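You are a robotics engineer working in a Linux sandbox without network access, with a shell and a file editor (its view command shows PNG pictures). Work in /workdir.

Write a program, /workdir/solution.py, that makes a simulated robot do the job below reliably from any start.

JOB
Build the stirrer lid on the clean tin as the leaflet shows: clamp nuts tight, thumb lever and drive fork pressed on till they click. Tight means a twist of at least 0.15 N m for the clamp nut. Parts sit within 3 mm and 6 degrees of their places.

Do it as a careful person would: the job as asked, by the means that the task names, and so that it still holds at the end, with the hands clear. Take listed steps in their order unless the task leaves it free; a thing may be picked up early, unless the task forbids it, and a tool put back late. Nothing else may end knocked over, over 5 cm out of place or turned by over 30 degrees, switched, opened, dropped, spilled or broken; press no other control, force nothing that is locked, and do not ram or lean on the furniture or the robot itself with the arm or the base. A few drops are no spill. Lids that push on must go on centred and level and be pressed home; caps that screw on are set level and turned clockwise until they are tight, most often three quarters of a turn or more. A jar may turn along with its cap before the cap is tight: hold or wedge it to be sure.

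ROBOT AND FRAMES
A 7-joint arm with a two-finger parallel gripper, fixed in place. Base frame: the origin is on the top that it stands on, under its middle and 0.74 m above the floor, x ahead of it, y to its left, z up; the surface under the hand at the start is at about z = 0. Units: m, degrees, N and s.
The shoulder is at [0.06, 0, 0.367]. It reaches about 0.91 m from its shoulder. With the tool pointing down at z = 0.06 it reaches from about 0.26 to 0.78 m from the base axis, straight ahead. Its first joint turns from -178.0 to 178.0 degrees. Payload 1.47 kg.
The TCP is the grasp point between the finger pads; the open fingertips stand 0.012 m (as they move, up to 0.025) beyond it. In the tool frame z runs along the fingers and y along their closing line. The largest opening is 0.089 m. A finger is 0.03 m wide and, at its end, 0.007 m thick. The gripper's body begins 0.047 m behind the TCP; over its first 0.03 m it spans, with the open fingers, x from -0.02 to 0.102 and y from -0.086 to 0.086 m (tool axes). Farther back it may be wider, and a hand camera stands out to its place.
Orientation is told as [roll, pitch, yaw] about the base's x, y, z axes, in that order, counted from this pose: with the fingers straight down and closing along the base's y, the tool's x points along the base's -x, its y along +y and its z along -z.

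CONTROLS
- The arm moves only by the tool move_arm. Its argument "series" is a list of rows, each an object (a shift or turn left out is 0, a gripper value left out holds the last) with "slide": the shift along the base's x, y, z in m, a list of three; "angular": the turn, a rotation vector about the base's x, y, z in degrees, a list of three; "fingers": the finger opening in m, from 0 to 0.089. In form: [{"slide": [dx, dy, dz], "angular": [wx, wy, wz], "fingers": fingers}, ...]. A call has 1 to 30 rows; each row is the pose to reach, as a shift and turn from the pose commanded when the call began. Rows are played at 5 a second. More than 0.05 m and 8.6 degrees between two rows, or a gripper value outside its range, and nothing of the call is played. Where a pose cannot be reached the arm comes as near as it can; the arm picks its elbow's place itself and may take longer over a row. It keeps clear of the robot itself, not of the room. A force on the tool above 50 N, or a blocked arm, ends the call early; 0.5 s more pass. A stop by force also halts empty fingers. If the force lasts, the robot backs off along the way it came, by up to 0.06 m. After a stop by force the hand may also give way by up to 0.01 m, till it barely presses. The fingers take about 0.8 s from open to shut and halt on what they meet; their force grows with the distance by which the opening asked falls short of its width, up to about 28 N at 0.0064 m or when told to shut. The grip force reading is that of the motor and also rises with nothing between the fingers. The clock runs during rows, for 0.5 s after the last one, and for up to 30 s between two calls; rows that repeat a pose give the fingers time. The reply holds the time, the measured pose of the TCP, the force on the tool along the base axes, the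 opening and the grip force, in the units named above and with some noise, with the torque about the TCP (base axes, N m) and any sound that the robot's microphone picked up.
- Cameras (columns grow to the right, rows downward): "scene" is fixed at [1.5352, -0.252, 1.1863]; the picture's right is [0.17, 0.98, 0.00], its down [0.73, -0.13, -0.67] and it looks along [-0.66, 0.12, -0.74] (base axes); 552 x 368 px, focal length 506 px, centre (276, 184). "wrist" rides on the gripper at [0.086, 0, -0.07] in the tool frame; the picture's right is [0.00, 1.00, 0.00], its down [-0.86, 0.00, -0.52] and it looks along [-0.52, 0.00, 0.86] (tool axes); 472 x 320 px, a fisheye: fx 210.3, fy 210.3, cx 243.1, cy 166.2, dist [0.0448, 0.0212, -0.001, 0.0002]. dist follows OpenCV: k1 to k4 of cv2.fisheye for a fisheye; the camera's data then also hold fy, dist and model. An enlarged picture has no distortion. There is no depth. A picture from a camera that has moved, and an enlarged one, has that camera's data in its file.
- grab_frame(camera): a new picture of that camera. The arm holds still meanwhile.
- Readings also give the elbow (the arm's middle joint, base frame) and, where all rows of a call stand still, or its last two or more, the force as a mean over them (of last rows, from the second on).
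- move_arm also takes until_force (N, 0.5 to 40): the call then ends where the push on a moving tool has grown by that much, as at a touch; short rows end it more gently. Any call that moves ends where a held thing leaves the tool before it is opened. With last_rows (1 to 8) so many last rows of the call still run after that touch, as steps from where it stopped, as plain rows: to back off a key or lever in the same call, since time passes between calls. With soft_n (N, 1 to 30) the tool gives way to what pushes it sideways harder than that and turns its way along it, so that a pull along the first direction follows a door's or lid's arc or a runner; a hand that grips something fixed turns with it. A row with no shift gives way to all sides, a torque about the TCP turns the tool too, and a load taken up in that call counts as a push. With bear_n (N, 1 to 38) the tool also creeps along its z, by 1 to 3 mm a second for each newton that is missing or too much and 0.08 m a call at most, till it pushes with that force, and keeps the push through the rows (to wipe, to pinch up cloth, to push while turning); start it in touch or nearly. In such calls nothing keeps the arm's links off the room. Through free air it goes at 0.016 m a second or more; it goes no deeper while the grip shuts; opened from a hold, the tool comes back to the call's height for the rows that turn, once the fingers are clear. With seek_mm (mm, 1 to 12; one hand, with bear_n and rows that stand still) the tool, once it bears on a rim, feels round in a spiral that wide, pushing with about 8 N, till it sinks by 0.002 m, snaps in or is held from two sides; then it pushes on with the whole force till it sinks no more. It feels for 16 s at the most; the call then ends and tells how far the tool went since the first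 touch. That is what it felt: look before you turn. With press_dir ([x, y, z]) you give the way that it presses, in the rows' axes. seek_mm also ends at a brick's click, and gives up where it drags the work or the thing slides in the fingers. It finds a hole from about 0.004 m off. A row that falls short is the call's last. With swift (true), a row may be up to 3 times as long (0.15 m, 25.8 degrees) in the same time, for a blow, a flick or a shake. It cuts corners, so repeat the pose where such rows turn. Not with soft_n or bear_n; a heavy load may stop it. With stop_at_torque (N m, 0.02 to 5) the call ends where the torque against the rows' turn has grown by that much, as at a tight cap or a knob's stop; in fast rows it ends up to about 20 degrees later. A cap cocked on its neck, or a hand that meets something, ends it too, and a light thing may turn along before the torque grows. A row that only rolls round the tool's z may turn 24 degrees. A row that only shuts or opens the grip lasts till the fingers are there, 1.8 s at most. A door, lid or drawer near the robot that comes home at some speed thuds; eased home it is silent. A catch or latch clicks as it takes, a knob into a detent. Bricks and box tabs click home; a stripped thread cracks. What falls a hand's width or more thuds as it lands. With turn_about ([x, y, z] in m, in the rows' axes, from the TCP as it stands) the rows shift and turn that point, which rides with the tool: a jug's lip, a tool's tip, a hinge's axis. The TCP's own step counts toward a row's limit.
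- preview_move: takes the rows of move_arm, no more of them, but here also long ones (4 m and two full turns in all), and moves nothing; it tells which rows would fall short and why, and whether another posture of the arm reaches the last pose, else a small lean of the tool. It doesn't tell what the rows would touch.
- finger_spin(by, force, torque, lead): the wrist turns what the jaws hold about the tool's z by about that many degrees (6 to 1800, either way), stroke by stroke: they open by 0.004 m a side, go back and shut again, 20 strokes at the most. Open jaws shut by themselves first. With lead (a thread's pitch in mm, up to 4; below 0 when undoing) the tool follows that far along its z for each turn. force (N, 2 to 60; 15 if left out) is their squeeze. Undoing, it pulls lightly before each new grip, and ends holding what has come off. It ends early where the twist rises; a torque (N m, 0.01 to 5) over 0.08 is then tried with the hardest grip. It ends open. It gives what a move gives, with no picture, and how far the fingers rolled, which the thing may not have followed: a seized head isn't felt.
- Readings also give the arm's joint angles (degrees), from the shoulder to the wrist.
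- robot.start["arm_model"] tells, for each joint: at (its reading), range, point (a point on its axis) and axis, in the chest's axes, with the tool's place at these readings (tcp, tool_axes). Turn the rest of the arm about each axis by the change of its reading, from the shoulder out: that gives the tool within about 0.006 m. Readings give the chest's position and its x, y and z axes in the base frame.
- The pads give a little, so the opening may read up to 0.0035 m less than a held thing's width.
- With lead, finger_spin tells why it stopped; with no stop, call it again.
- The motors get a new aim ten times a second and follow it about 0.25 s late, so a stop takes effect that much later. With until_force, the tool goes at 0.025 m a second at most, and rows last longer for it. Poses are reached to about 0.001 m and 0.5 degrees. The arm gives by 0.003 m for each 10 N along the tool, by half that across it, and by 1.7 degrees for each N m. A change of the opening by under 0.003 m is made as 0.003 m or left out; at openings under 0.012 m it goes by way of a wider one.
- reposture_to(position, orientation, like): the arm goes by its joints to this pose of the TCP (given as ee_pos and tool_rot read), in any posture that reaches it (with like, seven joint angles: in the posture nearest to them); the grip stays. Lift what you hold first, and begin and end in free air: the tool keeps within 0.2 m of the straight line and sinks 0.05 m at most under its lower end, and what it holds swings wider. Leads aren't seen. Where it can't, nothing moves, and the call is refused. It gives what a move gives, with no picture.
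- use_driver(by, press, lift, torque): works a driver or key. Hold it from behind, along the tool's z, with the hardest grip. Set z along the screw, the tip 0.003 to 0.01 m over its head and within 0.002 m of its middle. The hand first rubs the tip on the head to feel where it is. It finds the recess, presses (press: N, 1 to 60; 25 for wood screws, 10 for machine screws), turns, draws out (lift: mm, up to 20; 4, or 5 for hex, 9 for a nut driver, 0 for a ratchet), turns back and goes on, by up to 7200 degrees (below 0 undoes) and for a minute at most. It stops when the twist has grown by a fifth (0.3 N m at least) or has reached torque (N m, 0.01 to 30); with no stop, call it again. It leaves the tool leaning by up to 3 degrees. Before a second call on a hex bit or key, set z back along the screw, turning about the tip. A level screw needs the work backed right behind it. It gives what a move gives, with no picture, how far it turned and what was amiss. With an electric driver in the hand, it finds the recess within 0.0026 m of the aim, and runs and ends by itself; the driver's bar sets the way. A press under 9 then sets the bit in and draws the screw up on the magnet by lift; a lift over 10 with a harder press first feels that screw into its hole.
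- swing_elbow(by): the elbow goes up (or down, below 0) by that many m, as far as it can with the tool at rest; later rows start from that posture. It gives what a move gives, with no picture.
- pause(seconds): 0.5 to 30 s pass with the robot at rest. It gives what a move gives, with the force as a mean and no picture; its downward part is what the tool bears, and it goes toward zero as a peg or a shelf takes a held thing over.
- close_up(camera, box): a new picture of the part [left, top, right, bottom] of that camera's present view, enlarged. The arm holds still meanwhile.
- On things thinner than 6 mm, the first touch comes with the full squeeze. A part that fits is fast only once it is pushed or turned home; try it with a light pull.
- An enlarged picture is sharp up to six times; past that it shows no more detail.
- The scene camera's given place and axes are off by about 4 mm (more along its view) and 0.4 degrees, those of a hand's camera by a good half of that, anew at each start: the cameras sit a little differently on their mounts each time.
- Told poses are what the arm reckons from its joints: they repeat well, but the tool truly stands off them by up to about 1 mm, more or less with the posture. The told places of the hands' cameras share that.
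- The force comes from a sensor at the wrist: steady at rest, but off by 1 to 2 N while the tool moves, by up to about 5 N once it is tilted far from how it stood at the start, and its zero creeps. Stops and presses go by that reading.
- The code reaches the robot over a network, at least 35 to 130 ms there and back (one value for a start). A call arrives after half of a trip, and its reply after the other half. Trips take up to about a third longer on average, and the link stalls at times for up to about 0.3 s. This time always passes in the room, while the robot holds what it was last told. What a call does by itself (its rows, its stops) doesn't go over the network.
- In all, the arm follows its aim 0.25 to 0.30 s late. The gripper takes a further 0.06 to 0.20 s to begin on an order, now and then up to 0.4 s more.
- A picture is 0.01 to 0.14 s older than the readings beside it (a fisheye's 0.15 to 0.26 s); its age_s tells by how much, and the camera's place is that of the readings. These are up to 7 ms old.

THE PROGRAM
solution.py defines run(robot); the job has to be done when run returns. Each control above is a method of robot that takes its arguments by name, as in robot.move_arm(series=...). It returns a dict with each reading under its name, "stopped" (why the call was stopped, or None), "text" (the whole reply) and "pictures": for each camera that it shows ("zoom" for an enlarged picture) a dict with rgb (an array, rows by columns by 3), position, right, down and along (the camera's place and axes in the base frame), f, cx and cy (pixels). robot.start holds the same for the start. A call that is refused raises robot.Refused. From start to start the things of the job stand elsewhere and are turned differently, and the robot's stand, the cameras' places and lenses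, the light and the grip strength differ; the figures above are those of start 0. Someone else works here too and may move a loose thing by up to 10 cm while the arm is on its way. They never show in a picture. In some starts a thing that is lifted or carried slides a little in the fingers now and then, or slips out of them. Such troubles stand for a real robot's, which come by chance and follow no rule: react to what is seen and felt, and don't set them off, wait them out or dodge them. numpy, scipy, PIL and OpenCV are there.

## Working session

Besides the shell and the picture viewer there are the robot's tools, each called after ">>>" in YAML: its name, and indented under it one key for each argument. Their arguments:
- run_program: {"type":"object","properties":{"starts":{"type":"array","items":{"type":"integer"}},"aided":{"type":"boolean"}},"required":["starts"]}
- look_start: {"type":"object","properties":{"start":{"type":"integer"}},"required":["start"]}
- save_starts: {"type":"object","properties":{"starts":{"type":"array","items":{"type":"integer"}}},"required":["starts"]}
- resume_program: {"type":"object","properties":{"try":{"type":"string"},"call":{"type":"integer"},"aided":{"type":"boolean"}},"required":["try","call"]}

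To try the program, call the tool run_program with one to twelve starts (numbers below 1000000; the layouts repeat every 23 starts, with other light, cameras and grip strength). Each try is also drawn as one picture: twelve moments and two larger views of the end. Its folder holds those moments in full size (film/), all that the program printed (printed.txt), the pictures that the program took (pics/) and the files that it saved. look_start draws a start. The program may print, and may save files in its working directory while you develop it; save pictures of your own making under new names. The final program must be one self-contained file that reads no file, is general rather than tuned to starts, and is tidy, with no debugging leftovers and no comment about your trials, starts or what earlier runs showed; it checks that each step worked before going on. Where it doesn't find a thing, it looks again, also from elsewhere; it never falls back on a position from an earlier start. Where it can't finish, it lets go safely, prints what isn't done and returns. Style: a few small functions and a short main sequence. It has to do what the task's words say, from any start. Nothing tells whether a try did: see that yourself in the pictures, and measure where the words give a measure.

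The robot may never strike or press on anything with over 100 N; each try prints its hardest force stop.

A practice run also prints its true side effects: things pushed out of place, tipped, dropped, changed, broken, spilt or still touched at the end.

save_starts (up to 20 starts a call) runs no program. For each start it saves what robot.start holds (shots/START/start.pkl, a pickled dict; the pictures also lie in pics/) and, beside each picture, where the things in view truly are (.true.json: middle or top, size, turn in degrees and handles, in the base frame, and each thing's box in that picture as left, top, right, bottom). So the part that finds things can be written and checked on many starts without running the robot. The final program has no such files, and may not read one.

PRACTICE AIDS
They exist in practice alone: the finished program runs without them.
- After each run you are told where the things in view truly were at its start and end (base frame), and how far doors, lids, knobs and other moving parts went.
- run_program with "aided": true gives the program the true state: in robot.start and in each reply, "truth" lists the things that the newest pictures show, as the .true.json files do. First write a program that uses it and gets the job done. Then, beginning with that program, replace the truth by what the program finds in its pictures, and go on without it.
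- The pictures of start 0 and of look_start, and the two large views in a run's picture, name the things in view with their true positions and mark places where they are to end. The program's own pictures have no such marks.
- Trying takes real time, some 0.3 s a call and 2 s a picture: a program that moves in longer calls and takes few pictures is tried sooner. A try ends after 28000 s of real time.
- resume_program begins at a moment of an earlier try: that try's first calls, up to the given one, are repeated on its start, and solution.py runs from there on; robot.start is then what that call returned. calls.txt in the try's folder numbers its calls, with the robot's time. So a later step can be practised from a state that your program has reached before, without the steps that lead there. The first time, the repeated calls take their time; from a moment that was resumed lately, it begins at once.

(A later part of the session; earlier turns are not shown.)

```bash
cd /workdir && cat src/a_geom.py src/b_models.py
```

```text
import itertools
from collections import namedtuple
from dataclasses import dataclass, field
from functools import lru_cache

import cv2
import numpy as np
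from numpy.linalg import inv, norm
from scipy.spatial.transform import Rotation

# Lengths are in mm and angles in degrees; a pose is a 4 x 4 matrix.

X, Y, Z = np.eye(3)


def pose(place=(0, 0, 0), turn=(0, 0, 0)):
    """Pose from a place and a rotation vector."""
    T = np.eye(4)
    T[:3, :3] = Rotation.from_rotvec(np.radians(turn)).as_matrix()
    T[:3, 3] = place
    return T


def turned(axis, angle):
    return pose(turn=axis * angle)


def turn_of(T):
    return np.degrees(Rotation.from_matrix(T[..., :3, :3]).as_rotvec())


def carry(T, points):
    """The points moved by a pose, or by each of several poses."""
    return points @ np.swapaxes(T[..., :3, :3], -1, -2) + (T[:3, 3] if T.ndim == 2 else T[:, None, :3, 3])


def raised(T, height):
    return pose(Z * height) @ T


def unit(v):
    return v / (norm(v, axis=-1, keepdims=True) + 1e-12)


# ---------------------------------------------------------------- shapes

def box(x, y, z, corner=0.0, frame=np.eye(4), sign=1):
    """A block over three ranges, with rounded upright corners; sign -1 cuts it away."""
    low, high = np.transpose([x, y, z])
    return frame @ pose((low + high) / 2), np.abs(high - low) / 2, corner, sign


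def rod(radius, z, x=0.0, y=0.0, frame=np.eye(4), sign=1):
    return box((x - radius, x + radius), (y - radius, y + radius), z, radius, frame, sign)


def outline(half, corner, step):
    """Points round a rounded rectangle, and their outward normals."""
    points, normals = [], []
    for k, (sx, sy) in enumerate([(1, 1), (-1, 1), (-1, -1), (1, -1)]):
        centre = (half[:2] - corner) * (sx, sy)
        arc = (np.arange(n := round(1.57 * corner / step)) + 0.5) / max(n, 1)
        for a in (k + arc) * np.pi / 2:
            normals.append((np.cos(a), np.sin(a)))
            points.append(centre + corner * np.array(normals[-1]))
        out = np.array([(0, 1), (-1, 0), (0, -1), (1, 0)][k])
        length = 2 * (half[k % 2] - corner)
        for s in (np.arange(n := int(np.ceil(length / step - 1e-6))) + 0.5) / max(n, 1):
            normals.append(out)
            points.append(centre + corner * out + s * length * np.array([-out[1], out[0]]))
    return np.pad(np.reshape(points, (-1, 2)), ((0, 0), (0, 1))), np.pad(np.reshape(normals, (-1, 2)), ((0, 0), (0, 1)))


class Shape:
    """A union of blocks, less the cut ones. It knows its distance field and its edges."""

    def __init__(self, *blocks, step=2.0):
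        frames, halves, corners, signs = map(np.array, zip(*blocks))
        self.blocks, self.step = blocks, step
        self.into = inv(frames).astype(np.float32)
        self.half, self.corner, self.solid = halves.astype(np.float32), corners.astype(np.float32), signs > 0
        rims, uprights = [], []
        for T, half, corner, sign in blocks:
            R = T[:3, :3]
            points, normals = outline(half, corner, step)
            for end in (-1, 1):
                rims.append(np.hstack([carry(T, points + end * half[2] * Z), normals @ R.T,
                                       np.tile(end * R[:, 2], (len(points), 1))]))
            count = int(np.ceil(2 * half[2] / step))
            centres = {(sx * (half[0] - corner) + 0.0, sy * (half[1] - corner) + 0.0) for sx in (-1, 1) for sy in (-1, 1)}
            for (x, y), z in itertools.product(centres, (np.arange(count) + 0.5) / count * 2 - 1):
                if corner == 0:
                    rims.append([np.r_[carry(T, np.array([x, y, z * half[2]])), R[:, 0], R[:, 1]]])
                elif sign > 0:
                    uprights.append(np.r_[carry(T, np.array([x, y, z * half[2]])), R[:, 2], corner])
        point, a, b = np.split(np.vstack(rims), 3, axis=1)
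        filled = sum(self.distance(point + 0.2 * (i * a + j * b)) < 0 for i in (-1, 1) for j in (-1, 1))
        self.points, self.tangents = point[filled % 2 == 1], np.cross(a, b)[filled % 2 == 1]
        self.uprights = np.reshape(uprights, (-1, 7))
        self.middle = (self.points.min(0) + self.points.max(0)) / 2
        self.radius = norm(self.points - self.middle, axis=1).max()
        cloud = np.random.default_rng(0).uniform(self.points.min(0), self.points.max(0), (3000, 3))
        self.core = cloud[self.distance(cloud) < -0.5][:60]

    def distance(self, points):
        """Signed distance, a little short of the true one off the corners."""
        p = np.reshape(points, (-1, 3)).astype(np.float32).T
        q = np.abs(self.into[:, :3, :3] @ p + self.into[:, :3, 3:]) - self.half[..., None]
        r = self.corner[:, None]
        x, y = q[:, 0] + r, q[:, 1] + r
        d = np.maximum(np.hypot(np.maximum(x, 0), np.maximum(y, 0)) + np.minimum(np.maximum(x, y), 0) - r, q[:, 2])
        d = np.maximum(d[self.solid].min(0), -d[~self.solid].min(0, initial=np.inf))
        return d.reshape(np.shape(points)[:-1])

    def free_way(self, points, ends):
        """How far one gets from each point toward its end before entering the shape; infinite if all the way."""
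        length = norm(ends - points, axis=1)
        rays, gone = (ends - points) / length[:, None], np.full(len(points), 0.6)
        hit, live = np.zeros(len(points), bool), np.arange(len(points))
        while len(live):
            d = self.distance(points[live] + rays[live] * gone[live, None])
            hit[live] = d < -0.08
            gone[live] += np.where(d < -0.08, d, np.maximum(d, np.minimum(0.5 * gone[live], 2)))
            live = live[~hit[live] & (gone[live] < length[live])]
        return np.where(hit, gone, np.inf)

    def hides(self, points, eye):
        return np.isfinite(self.free_way(points, eye))

    def edges(self, eye):
        """The edge points and their directions that are seen from the eye."""
        centre, axis, radius = np.split(self.uprights, [3, 6], axis=1)
        toward = eye - centre
        toward -= axis * np.sum(toward * axis, 1, keepdims=True)
        cos = np.minimum(radius / (norm(toward, axis=1, keepdims=True) + 1e-9), 1)
        sides = np.vstack([centre + radius * (cos * unit(toward) + s * np.sqrt(1 - cos ** 2) * unit(np.cross(axis, toward)))
                           for s in (-1, 1)])
        bare = self.distance(sides) > -0.02
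        points = np.vstack([self.points, sides[bare]])
        tangents = np.vstack([self.tangents, np.vstack([axis, axis])[bare]])
        seen = ~self.hides(points, eye) & (np.abs(np.sum(unit(eye - points) * tangents, 1)) < 0.97)
        return points[seen], tangents[seen]

    def skin(self, step):
        """Points all over the surface."""
        points = []
        for T, half, corner, _ in self.blocks:
            for inset in np.arange(0, half[:2].min(), step):
                ring = outline(half - inset, max(corner - inset, 0), step)[0]
                points += [carry(T, ring + z * Z) for z in np.linspace(-1, 1, 2 if inset else 2 + int(2 * half[2] / step)) * half[2]]
        points = np.vstack(points)
        return points[self.distance(points) > -0.1]


FINGERTIP = 25.0  # how far the nearly shut fingertips stand beyond the TCP


def fingertip(opening):
    return FINGERTIP - 56.3 + np.sqrt(56.3 ** 2 - (opening / 2 - 8.5) ** 2)


@lru_cache(None)
def finger_shape(opening):
    """The fingers and their links in the tool frame."""
    tip, y = fingertip(opening), opening / 2
    fingers = [box(x, (s * (y + y0), s * (y + y1)), z) for s in (-1, 1) for x, y0, y1, z in [
        ((-16, 16), 0, 7, (tip - 41, tip)), ((-8.5, 8.5), 5, 13.5, (tip - 41, tip - 8)),
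        ((-15, 15), 1, 19, (-50, tip - 40)), ((-9, 9), 10, 36, (-60, tip - 48))]]
    return Shape(*fingers, box((-9, 9), (-55 - 0.75 * y, 55 + 0.75 * y), (-85, tip - 55)), step=6)


PALM = Shape(box((-28, 35), (-54, 54), (-90, -45), 12), box((-39, 41), (-55, 55), (-155, -90), 20),
             box((-58, -30), (-28, 28), (-122, -77)), rod(45, (-290, -155)), box((35, 90), (-8, 8), (-135, -85)),
             box((-15, 15), (-15, 15), (-28, 4), frame=pose((86, 0, -70), (0, -31, 0))), step=8)
STAND = Shape(box((-137, 137), (-137, 213), (0, 100)), rod(68, (100, 430), 60), rod(35, (100, 900), -100, 165), step=20)
STUDS = [turned(Z, a) for a in (55, 125, -125, -55)]  # seen from the lid's middle, 44 mm out

JIG = Shape(box((-94.5, 115), (-75, 75), (0, 5.5)), rod(60, (5.5, 24)), rod(55.1, (24, 132)),
            rod(51, (12, 132), sign=-1), box((65.6, 77.3), (-19.5, 19.5), (5.5, 130), 1.5),
            *[rod(2.5, (130, 146.5), 71.5, y) for y in (-15, 15)], step=4)
PADDLE = Shape(rod(49.3, (0, 5)), rod(43, (0, 5), sign=-1), rod(7.1, (5, 49)), rod(3.95, (49, 181)),
               *[box((7, 44.5), (-1, 1), (-19, 19), frame=turned(Z, a) @ pose((0, 0, 25), (20, 0, 0))) for a in (0, 180)],
               step=3)
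LID = Shape(rod(50, (0, 10)), rod(57.8, (10, 13.8)), rod(12.75, (13.8, 32.3)), rod(4.45, (0, 32.3), sign=-1),
            box((-72.2, -19.7), (-16.6, 16.6), (13.8, 24.1)), box((-67.8, -23.4), (-13.55, 13.55), (19.9, 24.1), sign=-1),
            box((22.3, 37.5), (-7.6, 7.6), (13.8, 43.6), 1), box((26.3, 33.5), (-3.6, 3.6), (43.6, 52.7)),
            box((51.3, 124.2), (-10.6, 10.6), (10.2, 24.1), 2), rod(2.7, (24.1, 34.6), 61.9),
            *[rod(2.85, (13.8, 36.5), 44, frame=T) for T in STUDS],
            *[box((48, 56), (y - 1.2, y + 1.2), (13.8, 17), frame=T) for T in STUDS for y in (-10.5, 10.5)], step=2.5)
SEAL = Shape(rod(9.95, (0, 13.9)), rod(4.4, (0, 13.9), sign=-1), step=1.3)
CLAMP = Shape(box((-9, 21.8), (-7.85, 7.85), (0, 11.7)), box((15.7, 21.8), (-7.85, 7.85), (-11.7, 0)),
              rod(3.6, (0, 11.7), sign=-1), step=1.6)
NUT = Shape(rod(7, (0, 13.6)), rod(11, (13.6, 27.2)), rod(3.1, (0, 11), sign=-1), step=1.3)
SLIDE = Shape(box((-20.8, 20.8), (-12.35, 12.35), (0, 4)), box((-6.8, 6.8), (-5.85, 5.85), (4, 23.8), 1.5), step=1.6)
SPRING = Shape(rod(6.7, (0, 17.8)), rod(5.4, (0, 17.8), sign=-1), step=1.3)
LEVER = Shape(box((-9.5, 72.1), (-8.85, 8.85), (0, 11.5), 2), box((-4.4, 4.4), (-4.4, 4.4), (0, 11.5), sign=-1))
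FORK = Shape(rod(9, (0, 11)), rod(4.35, (0, 11), sign=-1), box((-23.8, 23.8), (-5.9, 5.9), (11, 18.9)),
             *[box((s * 17.3, s * 23.8), (-4.6, 4.6), (18.9, 29.2)) for s in (-1, 1)], step=1.6)
REST = Shape(box((-100, 100), (-13.5, 13.5), (0, 12)), step=4)
PAGE = pose((0, -96, 1.5), (-29.6, 0, 0))
LEAFLET = Shape(box((-210, 210), (-96, 96), (0, 1.5)), box((-210, 210), (0, 3), (0, 304), frame=PAGE),
                *[box((x + 0.8, x + 99.8), (-0.5, 0), (z + 0.8, z + 87.5), frame=PAGE)
                  for x in (-201.2, -100.6, 0, 100.6) for z in (7.5, 95.8, 184.1)],
                box((105, 196), (-1, 0), (12, 75), frame=PAGE), step=10)


def flats(axis, width, centre, half, cost=0):
    """A place for the pads: the closing direction, the width, and points on the plane midway between the faces."""
    grid = np.stack(np.meshgrid(*[np.linspace(-h, h, 7 if h else 1) for h in half]), -1).reshape(-1, 3)
    return [(axis, width, grid + centre, cost)]


def barrel(radius, centre, half, cost=0, every=15):
    """Places for the pads on an upright cylinder."""
    return [flats(carry(turned(Z, angle), X), 2 * radius, centre, Z * half, cost)[0] for angle in range(0, 180, every)]


@dataclass(eq=False)
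class Kind:
    """A sort of thing. The rests are the turns in which it can lie on the table, the usual one first."""
    name: str
    shape: Shape
    hue: float = None  # the angle of its tint from red toward yellow; grey things have none
    rests: list = field(default_factory=lambda: [(0, 0, 0)])
    fold: int = 1  # how often in a turn about its z it looks the same
    count: int = 1
    shiny: bool = False
    pinches: list = ()

    def __post_init__(self):
        turns = [pose(turn=turn) for turn in self.rests]
        spans = [carry(T, self.shape.points) for T in turns]
        self.rests = [pose(-(p.min(0) + p.max(0) * (1, 1, 0)) * (0.5, 0.5, 1)) @ T for T, p in zip(turns, spans)]

    def contrast(self, colours):
        """The channels in which its edges show best."""
        if self.shiny:
            return np.dstack([0.4 * colours[..., 0], np.tanh(colours[..., 1:] / 0.7)])
        return colours * np.float32([1.7, 1.3, 1.3])

    def paint(self, colours):
        """How well each colour suits it, from 0 to 1."""
        red, yellow = np.moveaxis(np.nan_to_num(colours[..., 1:]), -1, 0)
        strength = np.hypot(red, yellow)
        if self.hue is None:
            return np.clip((0.4 - strength) / 0.25, 0, 1)
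        off = np.abs((np.degrees(np.arctan2(yellow, red)) - self.hue + 180) % 360 - 180)
        return np.clip((strength - 0.12) / 0.15, 0, 1) * np.clip((22 - off) / 10, 0, 1)


ROUND = 24
KINDS = {kind.name: kind for kind in [
    Kind("jig", JIG),
    Kind("leaflet", LEAFLET),
    Kind("lid", LID, pinches=barrel(12.9, Z * 25, 6) + flats(Y, 15.6, (30, 0, 34), (6, 0, 8)) + flats(X, 15.6, (30, 0, 37), (0, 6, 5))
         + [pinch for T in STUDS for pinch in barrel(3, carry(T, 44 * X + 29 * Z), 7, 6, 30)]),
    Kind("clamp rest", REST, 58, fold=2),
    Kind("paddle", PADDLE, fold=2, pinches=barrel(4, Z * 165, 13)),
    Kind("lever", LEVER, -3, pinches=flats(Y, 18, (5, 0, 7), (12, 0, 4))),
    Kind("seal", SEAL, 180, fold=ROUND, pinches=barrel(10, Z * 8.5, 4.5)),
    Kind("clamp", CLAMP, 48, [(0, -26, 0)], count=4, pinches=flats(Y, 16, (6, 0, 7.5), (12, 0, 3.5))),
    Kind("nut", NUT, 78, [(0, -90, 0), (0, 0, 0)], ROUND, 4, shiny=True, pinches=barrel(11, Z * 22, 5)),
    Kind("slide", SLIDE, fold=2, pinches=flats(Y, 12, (0, 0, 17), (5, 0, 6)) + flats(X, 14, (0, 0, 17), (0, 4, 6))),
    Kind("fork", FORK, None, [(100.5, 0, 0), (0, 0, 0)], 2,
         pinches=flats(X, 48, (0, 0, 19), (0, 5, 7)) + flats(Y, 18, (0, 0, 7), (0, 0, 4)) + flats(X, 18, (0, 0, 5), (0, 0, 4), 2)),
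    Kind("spring", SPRING, fold=ROUND, pinches=barrel(6.9, Z * 12, 5))]}


@dataclass(eq=False)
class Thing:
    kind: Kind
    pose: np.ndarray
    score: float = 0.0  # how well it matched the pictures
    loose: bool = True

    @property
    def middle(self):
        return carry(self.pose, self.kind.shape.middle)

    def hides(self, points, eye):
        back = inv(self.pose)
        return self.kind.shape.hides(carry(back, points), carry(back, eye))
```

```bash
cd /workdir && cat src/c_vision.py src/d_arm.py
```

```text
# ---------------------------------------------------------------- seeing

@dataclass
class Camera:
    """What is learnt about the hand camera: its true pose seen from the told one, and the tint of the table."""
    mount: np.ndarray = field(default_factory=pose)
    white: np.ndarray = field(default_factory=lambda: np.zeros(2, np.float32))


class Picture:
    """A flat picture from the hand camera; its channels are brightness, red over green and green over blue, as logarithms."""

    def __init__(self, logs, told, camera, focal, centre, tool, opening):
        self.told, self.camera, self.focal, self.centre = told, camera, focal, centre
        self.tool, self.opening, self.maps = tool, opening, {}
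        logs = cv2.GaussianBlur(logs, (0, 0), 0.8)
        self.image = np.dstack([logs.mean(2), -np.diff(logs, axis=2)])

    @property
    def pose(self):
        return self.told @ self.camera.mount

    @property
    def eye(self):
        return self.pose[:3, 3]

    def project(self, points):
        seen = carry(inv(self.pose), points)
        return seen[..., :2] / np.maximum(seen[..., 2:], 1) * self.focal + self.centre

    def sample(self, pixels):
        """The colours at a table of pixels, with the table as white; not a number outside."""
        colours = cv2.remap(self.image, pixels.astype(np.float32), None, cv2.INTER_LINEAR, borderValue=(np.nan,) * 3)
        return colours - np.r_[np.float32(0), self.camera.white]

    def frames(self, points):
        pixels = self.project(points)
        return ((pixels > 3) & (pixels < np.subtract(self.image.shape[1::-1], 4))).all(1)

    def shows(self, points, others):
        """Which points lie in the picture, with neither the fingers nor other things in front."""
        shown, back, eye = self.frames(points), inv(self.tool), self.eye
        shown[shown] = ~finger_shape(round(self.opening) + 2).hides(carry(back, points[shown]), carry(back, eye))
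        for other in others:
            near = shown & (norm(np.cross(unit(points - eye), other.middle - eye), axis=1) < other.kind.shape.radius)
            if near.any():
                shown[near] = ~other.hides(points[near], eye)
        return shown

    def clues(self, kind, shrink):
        """At a smaller scale: eight maps of how clear an edge lies in each direction, and one of the kind's paint."""
        if self.maps.get("of") != (kind, shrink):
            small = cv2.resize(self.image, None, fx=1 / shrink, fy=1 / shrink, interpolation=cv2.INTER_AREA)
            small[..., 1:] -= self.camera.white
            dy, dx = np.nan_to_num(np.gradient(kind.contrast(small), axis=(0, 1)))
            xx, xy, yy = (cv2.GaussianBlur((a * b).sum(2), (0, 0), 0.8) for a, b in [(dx, dx), (dx, dy), (dy, dy)])
            maps = [np.maximum((xx - yy) * np.cos(a) + 2 * xy * np.sin(a), 0) / (xx + yy + 0.03 ** 2)
                    for a in np.arange(8, dtype=np.float32) * np.pi / 4]
            maps = np.array([*(cv2.GaussianBlur(m * m, (0, 0), 0.8) for m in maps), kind.paint(small)], np.float32)
            maps[:, [0, -1]] = maps[..., [0, -1]] = -1  # the border stands for all that is outside
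            self.maps = {"of": (kind, shrink), "clues": maps}
        return self.maps["clues"]

    def find_edges(self, kind, points, tangents, reach):
        """For edge points: the way across each, how far that way an edge is seen, how clear it is, and a pixel's size."""
        across, pixels = unit(np.cross(points - self.eye, tangents)), self.project(points)
        normal, along = (self.project(points + 0.01 * way) - pixels for way in (across, tangents))
        size = 0.01 / (norm(normal, axis=1) + 1e-9)
        reach = max(2, reach / np.median(size))
        steps = np.arange(-2 * round(reach) - 3, 2 * round(reach) + 4) / 2
        lines = pixels[:, None] + steps[:, None] * unit(normal)[:, None]
        profile = kind.contrast(sum(self.sample(lines + k * unit(along)[:, None]) for k in (-1.5, 0, 1.5)) / 3)
        slope = np.nan_to_num(norm(profile[:, 2:] - profile[:, :-2], axis=2))
        before, here, after, steps = slope[:, :-2], slope[:, 1:-1], slope[:, 2:], steps[2:-2]
        merit = np.sqrt(here) * np.exp(-(steps / reach) ** 2) * (here > after) * (here >= before)
        best = np.arange(len(points)), merit.argmax(1)
        shift = steps[best[1]] + 0.25 * (before - after)[best] / np.minimum((before - 2 * here + after)[best], -1e-9)
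        clear = np.clip((here[best] - 0.02) / 0.06, 0, 1) * (merit[best] > 0)
        return across, np.where(clear > 0, shift, 0) * size, clear, size


def seen_edges(thing, picture, others):
    """The thing's edge points and directions, in its own frame, that the picture should show."""
    if not picture.frames(carry(thing.pose, thing.kind.shape.points)).any():
        return np.zeros((2, 0, 3))
    points, tangents = thing.kind.shape.edges(carry(inv(thing.pose), picture.eye))
    shown = picture.shows(carry(thing.pose, points), [other for other in others if other is not thing])
    return points[shown], tangents[shown]


def painted(thing, pictures, others):
    """How much of the thing's outline is filled with its colour."""
    core, marks = carry(thing.pose, thing.kind.shape.core), [[0.5]]
    for picture in pictures:
        points = core[picture.shows(core, [other for other in others if other is not thing])]
        if len(points):
            marks.append(thing.kind.paint(picture.sample(picture.project(points)[None]))[0])
    return np.concatenate(marks).mean()


ON_TABLE = (20, 20, 0.5, 0.2, 0.2, 20)


def fit(thing, pictures, others, reach, spread=ON_TABLE, axes=np.eye(3), mount_spread=(0,) * 6):
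    """Moves the thing till its edges lie on those in the pictures, and scores the match from 0 to 1.

    The spreads tell how far the thing (along and about the axes) and the camera may be from where they are thought."""
    stiffness, camera = 0.1 / (np.r_[spread, mount_spread] + 1e-4) ** 2, pictures[0].camera
    start, middle, mount, change = thing.pose, thing.middle, camera.mount, np.zeros(12)
    for turn, reach in enumerate(np.geomspace(reach, 0.6, 8)):
        if turn in (0, 4):
            views = [(picture, *seen_edges(thing, picture, others)) for picture in pictures]
            views = [view for view in views if len(view[1]) > 10]
        H, g, marks = np.diag(stiffness), -stiffness * change, []
        for picture, points, tangents in views:
            points, R = carry(thing.pose, points), picture.pose[:3, :3]
            across, shift, clear, size = picture.find_edges(thing.kind, points, tangents @ thing.pose[:3, :3].T, reach)
            J = np.hstack([across @ axes, np.radians(np.cross(points - thing.middle, across)) @ axes,
                           -across @ R, -np.radians(np.cross(points - picture.eye, across)) @ R])
            weight = clear / (1 + (shift / np.maximum(0.5 * reach, size)) ** 2) ** 2 / np.maximum(size / 0.4, 1) ** 2
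            weight *= min(1, 30 / len(points))
            H, g = H + J.T @ (J * weight[:, None]), g + J.T @ (weight * shift)
            marks.append(clear * np.exp(-0.5 * (shift / np.maximum(0.35, 0.8 * size)) ** 2))
        change += np.linalg.solve(H, g)
        thing.pose = pose(middle + axes @ change[:3], axes @ change[3:6]) @ pose(-middle) @ start
        camera.mount = mount @ pose(change[6:9], change[9:])
    thing.score = sum(map(np.sum, marks)) / (sum(map(len, marks)) + 0.1 * len(thing.kind.shape.points))
    return thing.score


@lru_cache(None)
def sketch(shape, direction):
    """Some of the edges that are seen from a direction, which is given in whole numbers."""
    points, tangents = shape.edges(shape.middle + unit(np.array(direction) + 0.01) * max(300, 4 * shape.radius))
    some = np.random.default_rng(0).permutation(len(points))[:64]
    return points[some], tangents[some]


def sweep(kind, turns, spots, picture, shrink):
    """For such a thing at some neighbouring spots in each of the turns: the match, and the share that is in the picture."""
    maps, spot, core = picture.clues(kind, shrink), spots.mean(0), kind.shape.core[:16]
    height, width = maps.shape[1:]
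    lens = np.c_[np.eye(3, 2) * picture.focal, np.r_[picture.centre + 0.5, shrink]] / shrink @ inv(picture.pose)[:3]
    shifts, results = np.float32(lens[:, :3] @ (spots - spot).T)[:, None], []
    turns = pose(spot) @ turns
    for T, toward in zip(lens @ turns, unit((inv(turns) @ np.r_[picture.eye, 1])[:, :3] - kind.shape.middle)):
        points, tangents = sketch(kind.shape, tuple(np.round(4 * toward)))
        seen, ahead = carry(T, np.vstack([points, core])), tangents @ T[:, :3].T
        along = ahead * seen[:len(points), 2:] - seen[:len(points)] * ahead[:, 2:]
        layers = np.full((len(seen), 1), 8, np.int32)
        layers[:len(points), 0] = np.round(np.arctan2(along[:, 1], along[:, 0]) / np.pi * 8 + 4) % 8
        x, y, z = shifts + np.float32(seen).T[..., None]
        u, v = (np.clip(a / np.maximum(z, 1), 0, size - 1).astype(np.int32) for a, size in [(x, width), (y, height)])
        edges, paint = np.split(maps.take((layers * height + v) * width + u), [len(points)])
        results.append([np.maximum(edges, 0).mean(0) * np.abs(paint).mean(0) ** 2, (edges >= 0).mean(0)])
    return np.transpose(results, (1, 2, 0))


def promising(kind, points, picture, shrink, window):
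    """Which points have the kind's paint near them and, if it is grey, crossing edges."""
    maps, framed = np.maximum(picture.clues(kind, shrink), 0), picture.frames(points)
    good = cv2.blur(maps[8], (5, 5)) > 0.3
    if kind.hue is None:
        edges = np.array([cv2.blur(m, (2 * window, 2 * window)) for m in maps[:8]])
        good = (np.minimum(edges[:4], edges[4:]).max(0) > 0.018) & (cv2.blur(maps[8], (window, window)) > 0.7)
    u, v = (picture.project(points[framed]) / shrink - 0.5).astype(int).T
    framed[framed] = good[v, u]
    return framed


def guesses(kind, rest, pictures, others, area, count):
    """The likeliest poses of such a thing at rest in a level area given by two corners, and how far off they may be."""
    low, high = np.array(area, float)
    girth = norm(carry(rest, kind.shape.points)[:, :2], axis=1).max()
    step = np.clip(girth / 13, 2, 8)
    spots = np.stack(np.meshgrid(*map(np.arange, low[:2], high[:2], (step, step)), low[2]), -1).reshape(-1, 3)
    lift = Z * min(carry(rest, kind.shape.middle)[2], 25)
    yaws = np.arange(0, 360 / (kind.fold if abs(rest[2, 2]) > 0.99 else 1), min(10, 100 * step / girth))
    turns = np.array([turned(Z, yaw) @ rest for yaw in yaws])
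    scales = [picture.focal / norm((low + high) / 2 - picture.eye) for picture in pictures]
    shrinks = [max(1, round(step * scale / 2.6)) for scale in scales]
    likely = np.array([promising(kind, spots + lift, picture, shrink, round(girth * scale / shrink))
                       for picture, scale, shrink in zip(pictures, scales, shrinks)])
    spots, likely = spots[likely.any(0)], likely[:, likely.any(0)]
    framed, shown = np.array([(p.frames(spots + lift), p.shows(spots + lift, others)) for p in pictures]).transpose(1, 0, 2)
    keep = (likely & shown).sum(0) > 0.6 * shown.sum(0)
    spots, open_to = spots[keep], (shown | ~framed)[:, keep]
    sums, cells = np.zeros((2, len(spots), len(turns))), np.floor(spots[:, :2] / max(120, 2 * girth)) @ (1000, 1)
    for (picture, shrink, here), cell in itertools.product(zip(pictures, shrinks, open_to), np.unique(cells)):
        group = here & (cells == cell)
        if any(picture.frames(spots[group] + girth * way / 2).any() for way in (X, -X, Y, -Y)):
            sums[:, group] += sweep(kind, turns, spots[group], picture, shrink)
    scores, best = sums[0] / (sums[1] + 0.4), []
    while len(best) < count and scores.max(initial=0) > 0.02:
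        spot, turn = np.unravel_index(scores.argmax(), scores.shape)
        best.append(pose(spots[spot]) @ turns[turn])
        scores[np.ix_(norm(spots - spots[spot], axis=1) < 4 * step, np.cos(np.radians(yaws - yaws[turn])) > 0.8)] = 0
        scores[norm(spots - spots[spot], axis=1) < girth] *= 0.8
    return best, step


def overlap(thing, other):
    """Whether two things would lie in each other."""
    return any(np.mean(a.kind.shape.distance(carry(inv(a.pose) @ b.pose, b.kind.shape.core)) < 0) > 0.1
               for a, b in [(thing, other), (other, thing)])


def surroundings(thing, margin, pictures, others):
    """The colours seen on the level on which the thing lies, a margin away from it."""
    points = carry(thing.pose, thing.kind.shape.points)
    ring = np.unique(np.argmax(points[:, :2] @ outline(np.ones(3), 1, 0.1)[0][:, :2].T, 0))
    ring = points[ring] + margin * unit((points[ring] - thing.middle) * (1, 1, 0))
    ring[:, 2] = points[:, 2].min()
    return np.vstack([p.sample(p.project(ring)[None])[0, p.shows(ring, [thing, *others])] for p in pictures])


def on_table(thing, pictures, others):
    """How far what lies round the thing has the table's grey, and not the colour of the floor."""
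    return np.r_[KINDS["jig"].paint(surroundings(thing, 10, pictures, others)), 0.5].mean()


def search(kind, pictures, others, area, count, rests):
    """Up to so many things of a kind in the area, the best matches first."""
    trials, found = [], []
    for rest in rests:
        poses, step = guesses(kind, rest, pictures, others, area, 2 + 3 * count)
        for T in poses:
            trials.append(trial := Thing(kind, T))
            fit(trial, pictures, others, 1.3 * step)
            trial.score *= painted(trial, pictures, others) * on_table(trial, pictures, others)
    for picture in pictures:
        picture.maps = {}
    for thing in sorted(trials, key=lambda trial: -trial.score):
        if len(found) < count and not any(overlap(thing, other) for other in [*found, *others]):
            found.append(thing)
    return found


# ---------------------------------------------------------------- the arm

DOWN = turned(Y, 180)  # the tool when tool_rot reads zero


class Kinematics:
    def __init__(self, start):
        model, chest = start["arm_model"], np.array(start["chest position"]) * 1000
        self.zero = np.radians(model["at"])
        self.low, self.high = np.radians(model["range"]).T
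        self.points, self.axes = np.array(model["point"]) * 1000 + chest, unit(np.array(model["axis"]))
        self.tool = pose(np.array(model["tcp"]) * 1000 + chest)
        self.tool[:3, :3] = np.transpose(model["tool_axes"])
        self.shoulder = self.points[0]

    def forward(self, joints):
        """For rows of joint angles (radians): the tool's poses, and the joints' places and axes."""
        R, shift, points, axes = np.eye(3), np.zeros((len(joints), 3)), [], []
        for point, axis, angle in zip(self.points, self.axes, (joints - self.zero).T[..., None, None]):
            points.append(R @ point + shift)
            axes.append(R @ axis + 0 * shift)
            K = np.cross(np.eye(3), axis)
            R = R @ (np.eye(3) + np.sin(angle) * K + (1 - np.cos(angle)) * (K @ K))
            shift = points[-1] - R @ point
        T = np.tile(np.eye(4), (len(joints), 1, 1))
        T[:, :3, :3], T[:, :3, 3] = R, shift
        return T @ self.tool, np.stack(points, 1), np.stack(axes, 1)

    def solve(self, poses, joints, rounds):
        """Damped least squares from the given joints; tells also which poses were reached with room to spare."""
        ease = np.array([1, 1, 0.25, 1, 1, 1, 3])
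        for _ in range(rounds):
            T, points, axes = self.forward(joints)
            error = np.hstack([poses[:, :3, 3] - T[:, :3, 3], 5 * turn_of(poses @ inv(T))])
            J = ease * np.concatenate([np.cross(axes, T[:, None, :3, 3] - points), 286 * axes], 2).transpose(0, 2, 1)
            Jt = J.transpose(0, 2, 1)
            step = ease * (Jt @ np.linalg.solve(J @ Jt + 300 * np.eye(6), error[..., None]))[..., 0]
            joints = joints + step / np.maximum(1, np.abs(step[:, :6]).max(1, keepdims=True) / 0.4)
            joints[:, 3] = np.maximum(joints[:, 3], np.radians(ELBOW_LIMIT))
        joints[:, 6] = (joints[:, 6] + np.pi) % (2 * np.pi) - np.pi
        spare = np.radians([10, 5, 10, 3, 10, 8, 8])
        inside = (joints > self.low + spare) & (joints < self.high - spare)
        return joints, (norm(error, axis=1) < 1) & inside.all(1) & (joints[:, 5] < np.radians(140))

    def postures(self, poses):
        """An elbow-up posture for each pose, and whether it reaches."""
        poses = np.reshape(poses, (-1, 4, 4))
        joints, found = np.zeros((len(poses), 7)), np.zeros(len(poses), bool)
        for wrist in (70, -50):
            todo = np.flatnonzero(~found)
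            if len(todo):
                seed = np.tile(np.radians([0, 20, 0, 100, 0, wrist, 0.0]), (len(todo), 1))
                away = poses[todo, :3, 3] - 200 * poses[todo, :3, 2] - self.shoulder
                seed[:, 0] = np.arctan2(away[:, 1], away[:, 0])
                slip = inv(self.forward(seed)[0]) @ poses[todo]
                seed[:, 6] = np.arctan2(slip[:, 1, 0] - slip[:, 0, 1], slip[:, 0, 0] + slip[:, 1, 1])
                joints[todo], found[todo] = self.solve(poses[todo], seed, 25)
                found[todo] &= np.abs(joints[todo, 4]) < np.radians(110)
        return joints, found


ELBOW_LIMIT = 36  # the elbow is kept bent by this much, short of the stretched arm
CAMERA = pose((86, 0, -70), (0, -31.16, 0)) @ turned(Z, 90)  # the nominal hand camera in the tool frame


def between(a, b, share):
    """The pose that lies this share of the straight way from a to b."""
    T = pose(turn=share * turn_of(b @ inv(a))) @ a
    T[:3, 3] = a[:3, 3] + share * (b[:3, 3] - a[:3, 3])
    return T


class Arm:
    """The robot's controls in mm and poses, with the last readings."""

    def __init__(self, robot):
        self.robot, self.model = robot, Kinematics(robot.start)
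        self.lens = robot.start["pictures"]["wrist"]
        self.camera = Camera()
        self.note(robot.start)
        self.aim = self.pose  # the pose that is commanded

    def note(self, reply):
        self.reply, self.opening = reply, reply["width"] * 1000
        self.pose = pose(np.array(reply["ee_pos"]) * 1000)
        self.pose[:3, :3] = Rotation.from_euler("xyz", reply["tool_rot"], degrees=True).as_matrix() @ DOWN[:3, :3]
        self.joints = np.radians(reply["joint angles"])
        self.force = np.array(reply.get("mean force", reply["ft_force"]))
        return reply

    def line(self, goal, step=30.0, **options):
        """A straight move in rows of so many mm; tells why it stopped early, or None."""
        length = norm(goal[:3, 3] - self.aim[:3, 3])
        count = int(np.ceil(max(length / step, norm(turn_of(goal @ inv(self.aim))) / 7, 1)))
        way = [between(self.aim, goal, k / count) for k in range(1, count + 1)] + [goal] * 2
        for part in np.array_split(way, 1 + len(way) // 31):
            rows = [{"slide": list((T[:3, 3] - self.aim[:3, 3]) / 1000), "angular": list(turn_of(T @ inv(self.aim)))} for T in part]
            stopped = self.note(self.robot.move_arm(series=rows, **options))["stopped"]
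            self.aim = self.pose if stopped else part[-1]
            if stopped:
                return stopped
        if length > 2 and norm(self.force) < 3 and norm((self.pose - goal)[:3, 3]) > 0.7:
            self.aim = self.pose
        return None

    def swing(self, joints):
        """A move by the joints; tells why it stopped early, or None."""
        goal = self.model.forward(joints[None])[0][0]
        angles = Rotation.from_matrix((goal @ DOWN)[:3, :3]).as_euler("xyz", degrees=True)
        try:
            reply = self.robot.reposture_to(position=list(goal[:3, 3] / 1000), orientation=list(angles), like=list(np.degrees(joints)))
        except self.robot.Refused as refusal:
            return str(refusal)
        stopped = self.note(reply)["stopped"]
        self.aim = self.pose if stopped else goal
        return stopped

    def grip(self, opening):
        self.note(self.robot.move_arm(series=[{"fingers": opening / 1000}]))

    def wait(self, seconds=0.5):
        self.note(self.robot.pause(seconds=seconds))

    def fisheye(self, x, y):
        """The pixel of the hand camera for the direction (x, y, 1)."""
        radius = max(np.hypot(x, y), 1e-9)
        angle = np.arctan(radius)
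        scale = angle * np.polyval([*self.lens["dist"][::-1], 1], angle ** 2) / radius
        return self.lens["cx"] + self.lens["f"] * scale * x, self.lens["cy"] + self.lens["fy"] * scale * y

    def photo(self, low, high, focal):
        """One flat picture of the directions from low to high, put together from close-ups."""
        low, high = np.array(low, float), np.array(high, float)
        size = np.maximum(np.round((high - low) * focal).astype(int), 16)
        counts = np.ceil(size / 520).astype(int)
        span = (high - low) / counts
        rows, columns = self.lens["rgb"].shape[:2]
        image = np.full((size[1], size[0], 3), np.nan, np.float32)
        for tile in itertools.product(*map(range, counts)):
            (x, y), half = low + (np.array(tile) + 0.5) * span, 0.53 * span.max()
            (left, v0), (right, v1) = self.fisheye(x - half, y), self.fisheye(x + half, y)
            left, right = np.clip([left, right], (0, 20), (columns - 20, columns))
            row = np.clip((v0 + v1) / 2, 8, rows - 8)
            zoom = self.robot.close_up(camera="wrist", box=[left, row - 8, right, row + 8])["pictures"]["zoom"]
            shift = (low + 0.5 / focal) * zoom["f"] + (zoom["cx"] - 0.5, zoom["cy"] - 0.5)
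            piece = cv2.warpAffine(np.log(zoom["rgb"] + np.float32(12)), np.c_[zoom["f"] / focal * np.eye(2), shift], size,
                                   flags=cv2.INTER_LINEAR | cv2.WARP_INVERSE_MAP, borderValue=(np.nan,) * 3)
            shared = (piece - image)[np.isfinite(piece + image).all(2)]
            if len(shared):
                piece -= np.median(shared, 0)  # each close-up has its own exposure
            image = np.where(np.isnan(image), piece, image)
        told = pose(np.array(zoom["position"]) * 1000)
        told[:3, :3] = Rotation.from_matrix(np.transpose([zoom["right"], zoom["down"], zoom["along"]])).as_matrix()
        return Picture(image, told, self.camera, focal, -low * focal - 0.5, self.pose, self.opening)
```

```bash
cd /workdir && cat src/e_plan.py
```

```text
# ---------------------------------------------------------------- planning

@lru_cache(64)
def height_patch(shape, flat_pose):
    """The first cell of a patch of mm cells that covers a shape, and the shape's height over each."""
    T = np.reshape(flat_pose, (4, 4))
    points = carry(T, shape.points)
    low, high = np.floor(points.min(0)).astype(int) - 2, np.ceil(points.max(0)).astype(int) + 2
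    tops = np.stack(np.meshgrid(*map(np.arange, low[:2] + 0.5, high[:2]), high[2], indexing="ij"), -1)
    starts, ends = (carry(inv(T), tops.reshape(-1, 3) - Z * drop) for drop in (0, high[2] - low[2]))
    return low[:2], np.maximum(high[2] - shape.free_way(starts, ends), 0).reshape(tops.shape[:2])


class Relief:
    """The heights of things over the table in mm cells. The hand comes and goes from above, so it only has to stay over these."""
    CORNER, SIZE = np.array([-300, -1000]), np.array([1600, 2000])

    def __init__(self, things):
        self.heights, self.grown = np.zeros(self.SIZE, np.float32), {}
        for thing in things:
            first, patch = height_patch(thing.kind.shape, tuple(thing.pose.flat))
            (x, y), (nx, ny) = first - self.CORNER, patch.shape
            self.heights[x:x + nx, y:y + ny] = np.maximum(self.heights[x:x + nx, y:y + ny], patch)

    def under(self, points, margin):
        """The greatest height within the margin of each point."""
        if margin not in self.grown:
            form = cv2.MORPH_ELLIPSE if margin < 10 else cv2.MORPH_RECT
            self.grown[margin] = cv2.dilate(self.heights, cv2.getStructuringElement(form, (2 * margin + 1,) * 2))
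        x, y = np.moveaxis(np.clip(points[..., :2] - self.CORNER, 0, self.SIZE - 1).astype(int), -1, 0)
        return self.grown[margin][x, y]

    def room(self, points, margin):
        """How far the lowest of the points is over all that lies within the margin of it."""
        return (points[..., 2] - self.under(points, margin)).min(-1)


GAP = 4  # the room left between a thing and each open pad
FINGER_SKIN = np.vstack([finger_shape(2 * GAP).skin(9), Shape(*finger_shape(2 * GAP).blocks[:8], step=2.5).points])
FINGER_SKIN = FINGER_SKIN[(np.arange(len(FINGER_SKIN)) % 3 == 0) | (FINGER_SKIN[:, 2] > 0)]
PALM_SKIN = PALM.skin(11)
PALM_PROFILE = cv2.convexHull(np.float32(PALM_SKIN[:, ::2].copy()))[:, 0]


def finger_points(tools, widths):
    """Points on the fingers at each tool pose, open round things of these widths."""
    widths = np.reshape(widths, (-1, 1, 1))
    spread = np.sign(FINGER_SKIN[:, 1:2]) * widths / 2 * tools[:, None, :3, 1]
    return carry(tools, FINGER_SKIN) + spread + (fingertip(widths) - fingertip(2 * GAP)) * tools[:, None, :3, 2]


def hand_room(relief, tools, widths, margin=14):
    """How far the hand stays over all that is near it."""
    return np.minimum(relief.room(finger_points(tools, widths), margin), relief.room(carry(tools, PALM_SKIN), margin))


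def arm_room(model, relief, joints):
    """How far forearm and wrist stay over things in these postures."""
    elbow, wrist = model.forward(joints)[1][:, [3, 5]].transpose(1, 0, 2)
    return relief.room(np.stack([elbow + share * (wrist - elbow) for share in np.linspace(0, 1, 6)], 1), 65) - 65


def rough_cost(model, tools, widths):
    """What speaks against tool poses before any things are thought of: the table, the tilt, the reach and the wrist's twist."""
    x, z, out = tools[:, :3, 0], tools[:, :3, 2], tools[:, :3, 3] - model.shoulder
    tips = tools[:, 2, 3] + fingertip(widths) * z[:, 2] - 16 * np.abs(x[:, 2])
    palm = tools[:, 2, 3] + (tools[:, 2, :3:2] @ PALM_PROFILE.T).min(1)
    tilt = np.degrees(np.arccos(np.clip(-z[:, 2], -1, 1)))
    twist = np.sum(unit(x * (1, 1, 0)) * unit(out * (1, 1, 0)), 1)
    wrist = norm(out - 265 * z, axis=1)
    cost = (tilt / 45) ** 2 + 0.2 * (1 - twist) + 0.5 * np.maximum(3.5 - tips, 0) + (np.maximum(wrist - 620, 0) / 60) ** 2
    return np.where((tips > 1.8) & (palm > 6) & (tilt < 92) & (np.abs(tools[:, 2, 1]) < 0.05) & (wrist < 730), cost, np.inf)


def close_cost(model, relief, tools, widths, known):
    """What more speaks against tool poses: nearness to things, and whether the arm gets there and up again."""
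    fingers = finger_points(tools, widths)
    cost = np.where(relief.room(fingers, 1) > 1.2, 1.5 * (relief.room(fingers, 2) < 1.5) + 0.5 * (relief.room(fingers, 3) < 1.7), np.inf)
    free = np.flatnonzero(np.isfinite(cost))
    cost[free[relief.room(carry(tools[free], PALM_SKIN), 7) < 6]] = np.inf
    free = np.flatnonzero(np.isfinite(cost))
    keys = [np.round(T[:3] * (20, 20, 20, 0.1)).astype(int).tobytes() for T in tools[free]]  # like poses are solved once
    fresh = {key: index for key, index in zip(keys, free) if key not in known}
    if fresh:
        low, width = tools[list(fresh.values())], widths[list(fresh.values())]
        high = low.copy()
        high[:, 2, 3] += np.maximum(60, 45 - hand_room(relief, low, width))
        joints, reached = model.postures(np.vstack([low, high]))
        strain = np.where(reached & (arm_room(model, relief, joints) > 0), (joints[:, 6] / 3) ** 6, np.inf)
        known.update(zip(fresh, strain.reshape(2, -1).sum(0)))
    cost[free] += [known[key] for key in keys]
    return cost


@lru_cache(None)
def grasps_of(kind):
    """Tool poses in a thing's frame for its pinches, with their widths and with costs for a scant hold."""
    poses, widths, costs = [], [], []
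    offsets = np.array([(x, 0, depth) for x in range(-12, 13, 3) for depth in (-1, 0, 1, 2, 3, 4, 5, 6.5, 8, 10, 12, 15, 18)])
    for (axis, width, face, cost), sign, angle in itertools.product(kind.pinches, (1, -1), np.arange(0, 360, 6.5)):
        y = sign * axis
        z = carry(turned(y, (angle + 182) % 364 - 182), unit(np.cross(np.cross(y, -Z if abs(y[2]) < 0.9 else X), y)))
        R = np.c_[np.cross(y, z), y, z]
        on_pad = ((face - face.mean(0)) @ R)[None] + offsets[:, None] * (1, 1, -1)
        held = np.clip(np.minimum(np.minimum(16 - np.abs(on_pad[..., 0]), -on_pad[..., 2]), 38 + on_pad[..., 2]) / 1.5, 0, 1).mean(1)
        good = held > 0.36
        T = np.tile(np.eye(4), (good.sum(), 1, 1))
        T[:, :3, :3], T[:, :3, 3] = R, face.mean(0) - (offsets[good] * (1, 1, -1) + Z * fingertip(width)) @ R.T
        poses.append(T)
        widths.append(np.full(len(T), width))
        costs.append((cost + 4 * (1 - held) ** 2 + (offsets[:, 0] / 16) ** 2 + offsets[:, 2] / 100)[good])
    return tuple(map(np.concatenate, (poses, widths, costs)))


Move = namedtuple("Move", "cost grasp width end")


def best_move(model, reliefs, grasps, start, ends, end_costs):
    """The best grasp with which a thing can be taken at its pose and left at one of the ends."""
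    poses, widths, costs = grasps
    first = costs + rough_cost(model, start @ poses, widths)
    poses, widths, first = (a[np.isfinite(first)] for a in (poses, widths, first))
    second = np.array([cost + rough_cost(model, end @ poses, widths) for end, cost in zip(ends, end_costs)])
    second = second.reshape(len(ends), len(poses)).T
    first_known, second_known, postures = np.zeros(first.shape, bool), np.zeros(second.shape, bool), ({}, {})
    for _ in range(150 if second.size else 0):
        total = first + second.min(1)
        top = np.argsort(total)[:min(400, np.isfinite(total).sum())]
        if not len(top):
            break
        if not first_known[top[0]]:
            fresh = top[~first_known[top]]
            first[fresh] += close_cost(model, reliefs[0], start @ poses[fresh], widths[fresh], postures[0])
            first_known[fresh] = True
            continue
        if second_known[top[0], end := second[top[0]].argmin()]:
            return Move(total[top[0]], poses[top[0]], widths[top[0]], ends[end])
        top = top[first_known[top]]
        total = np.where(second_known[top], np.inf, first[top, None] + second[top])
        g, e = np.unravel_index(np.argsort(total, None)[:min(500, np.isfinite(total).sum())], total.shape)
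        second[top[g], e] += close_cost(model, reliefs[1], ends[e] @ poses[top[g]], widths[top[g]], postures[1])
        second_known[top[g], e] = True
    return None


def free_spots(model, table, relief, thing):
    """A few roomy spots within easy reach and inside the table's known outline, with a cost for each."""
    size = min(thing.kind.shape.radius, 60)
    spots = np.array([(x, y, 0) for x in range(0, 800, 20) for y in range(-700, 700, 20)
                      if cv2.pointPolygonTest(table, (x, y), True) > size / 2], float).reshape(-1, 3)
    room = cv2.distanceTransform(np.uint8(relief.heights == 0), cv2.DIST_L2, 3)[tuple((spots[:, :2] - relief.CORNER).astype(int).T)]
    reach = norm((spots - model.shoulder)[:, :2], axis=1)
    costs = (np.maximum(60 + size - room, 0) / 30) ** 2 + ((reach - 480) / 160) ** 2 + norm(spots - thing.middle, axis=1) / 600
    costs += relief.under(spots, 65) > 60
    costs[(room < size + 12) | (reach > 680)] = np.inf
    best = []
    while len(best) < 8 and np.isfinite(costs).any():
        best.append((spots[costs.argmin()], costs.min()))
        costs[norm(spots - best[-1][0], axis=1) < 60] = np.inf
    return best


def stations(spots, relief, shape, rest):
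    """The poses in which a thing can be left on the spots, and their costs."""
    pairs = list(itertools.product(spots, range(0, 360, 20)))
    poses = np.reshape([pose(spot, Z * yaw) @ rest for (spot, _), yaw in pairs], (-1, 4, 4))
    clear = relief.under(carry(poses, shape.points), 8).max(1) == 0
    return poses[clear], np.array([cost for (_, cost), _ in pairs])[clear]


def next_move(model, table, things, thing, goals, grasps):
    """The move that brings the thing to one of the goals with one of the grasps or, failing that, nearer to that.

    Nearer is a more upright rest on the table, or the same rest in a place and turn from which one can go on."""
    kind, reliefs = thing.kind, (Relief(things), Relief([other for other in things if other is not thing]))
    spots, every = free_spots(model, table, reliefs[1], thing), grasps_of(kind)
    own = min(kind.rests, key=lambda rest: norm(rest[2, :3] - thing.pose[2, :3]))
    targets = [(grasps, goals, np.zeros(len(goals)))]
    for rest in kind.rests:
        if rest[2, 2] > own[2, 2] + 0.1:
            ends, costs = stations(spots, reliefs[1], kind.shape, rest)
            targets.append((every, ends, costs + 5 - 4 * rest[2, 2]))
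    moves = []
    for choice, ends, costs in targets:
        moves += filter(None, [best_move(model, reliefs, choice, thing.pose, ends, costs)])
        if moves and moves[-1].cost < 3:
            return moves[-1]
    ends, prices = stations(spots, reliefs[1], kind.shape, own)
    costs = prices + 12 + 8 * (norm(ends[:, :3, 3] - thing.pose[:3, 3], axis=1) < 30)
    for (choice, aims, further), price in itertools.product(targets, np.unique(prices)[:3]):
        here = np.flatnonzero(prices == price)
        if len(aims) and (back := best_move(model, reliefs[1:] * 2, choice, aims[further.argmin()], ends[here], prices[here])):
            index = np.abs(ends - back.end).sum((1, 2)).argmin()
            costs[index] = min(costs[index], 2 + back.cost + further.min())
    moves += filter(None, [best_move(model, reliefs, every, thing.pose, ends, costs)])
    return min(moves, key=lambda move: move.cost, default=None)
```

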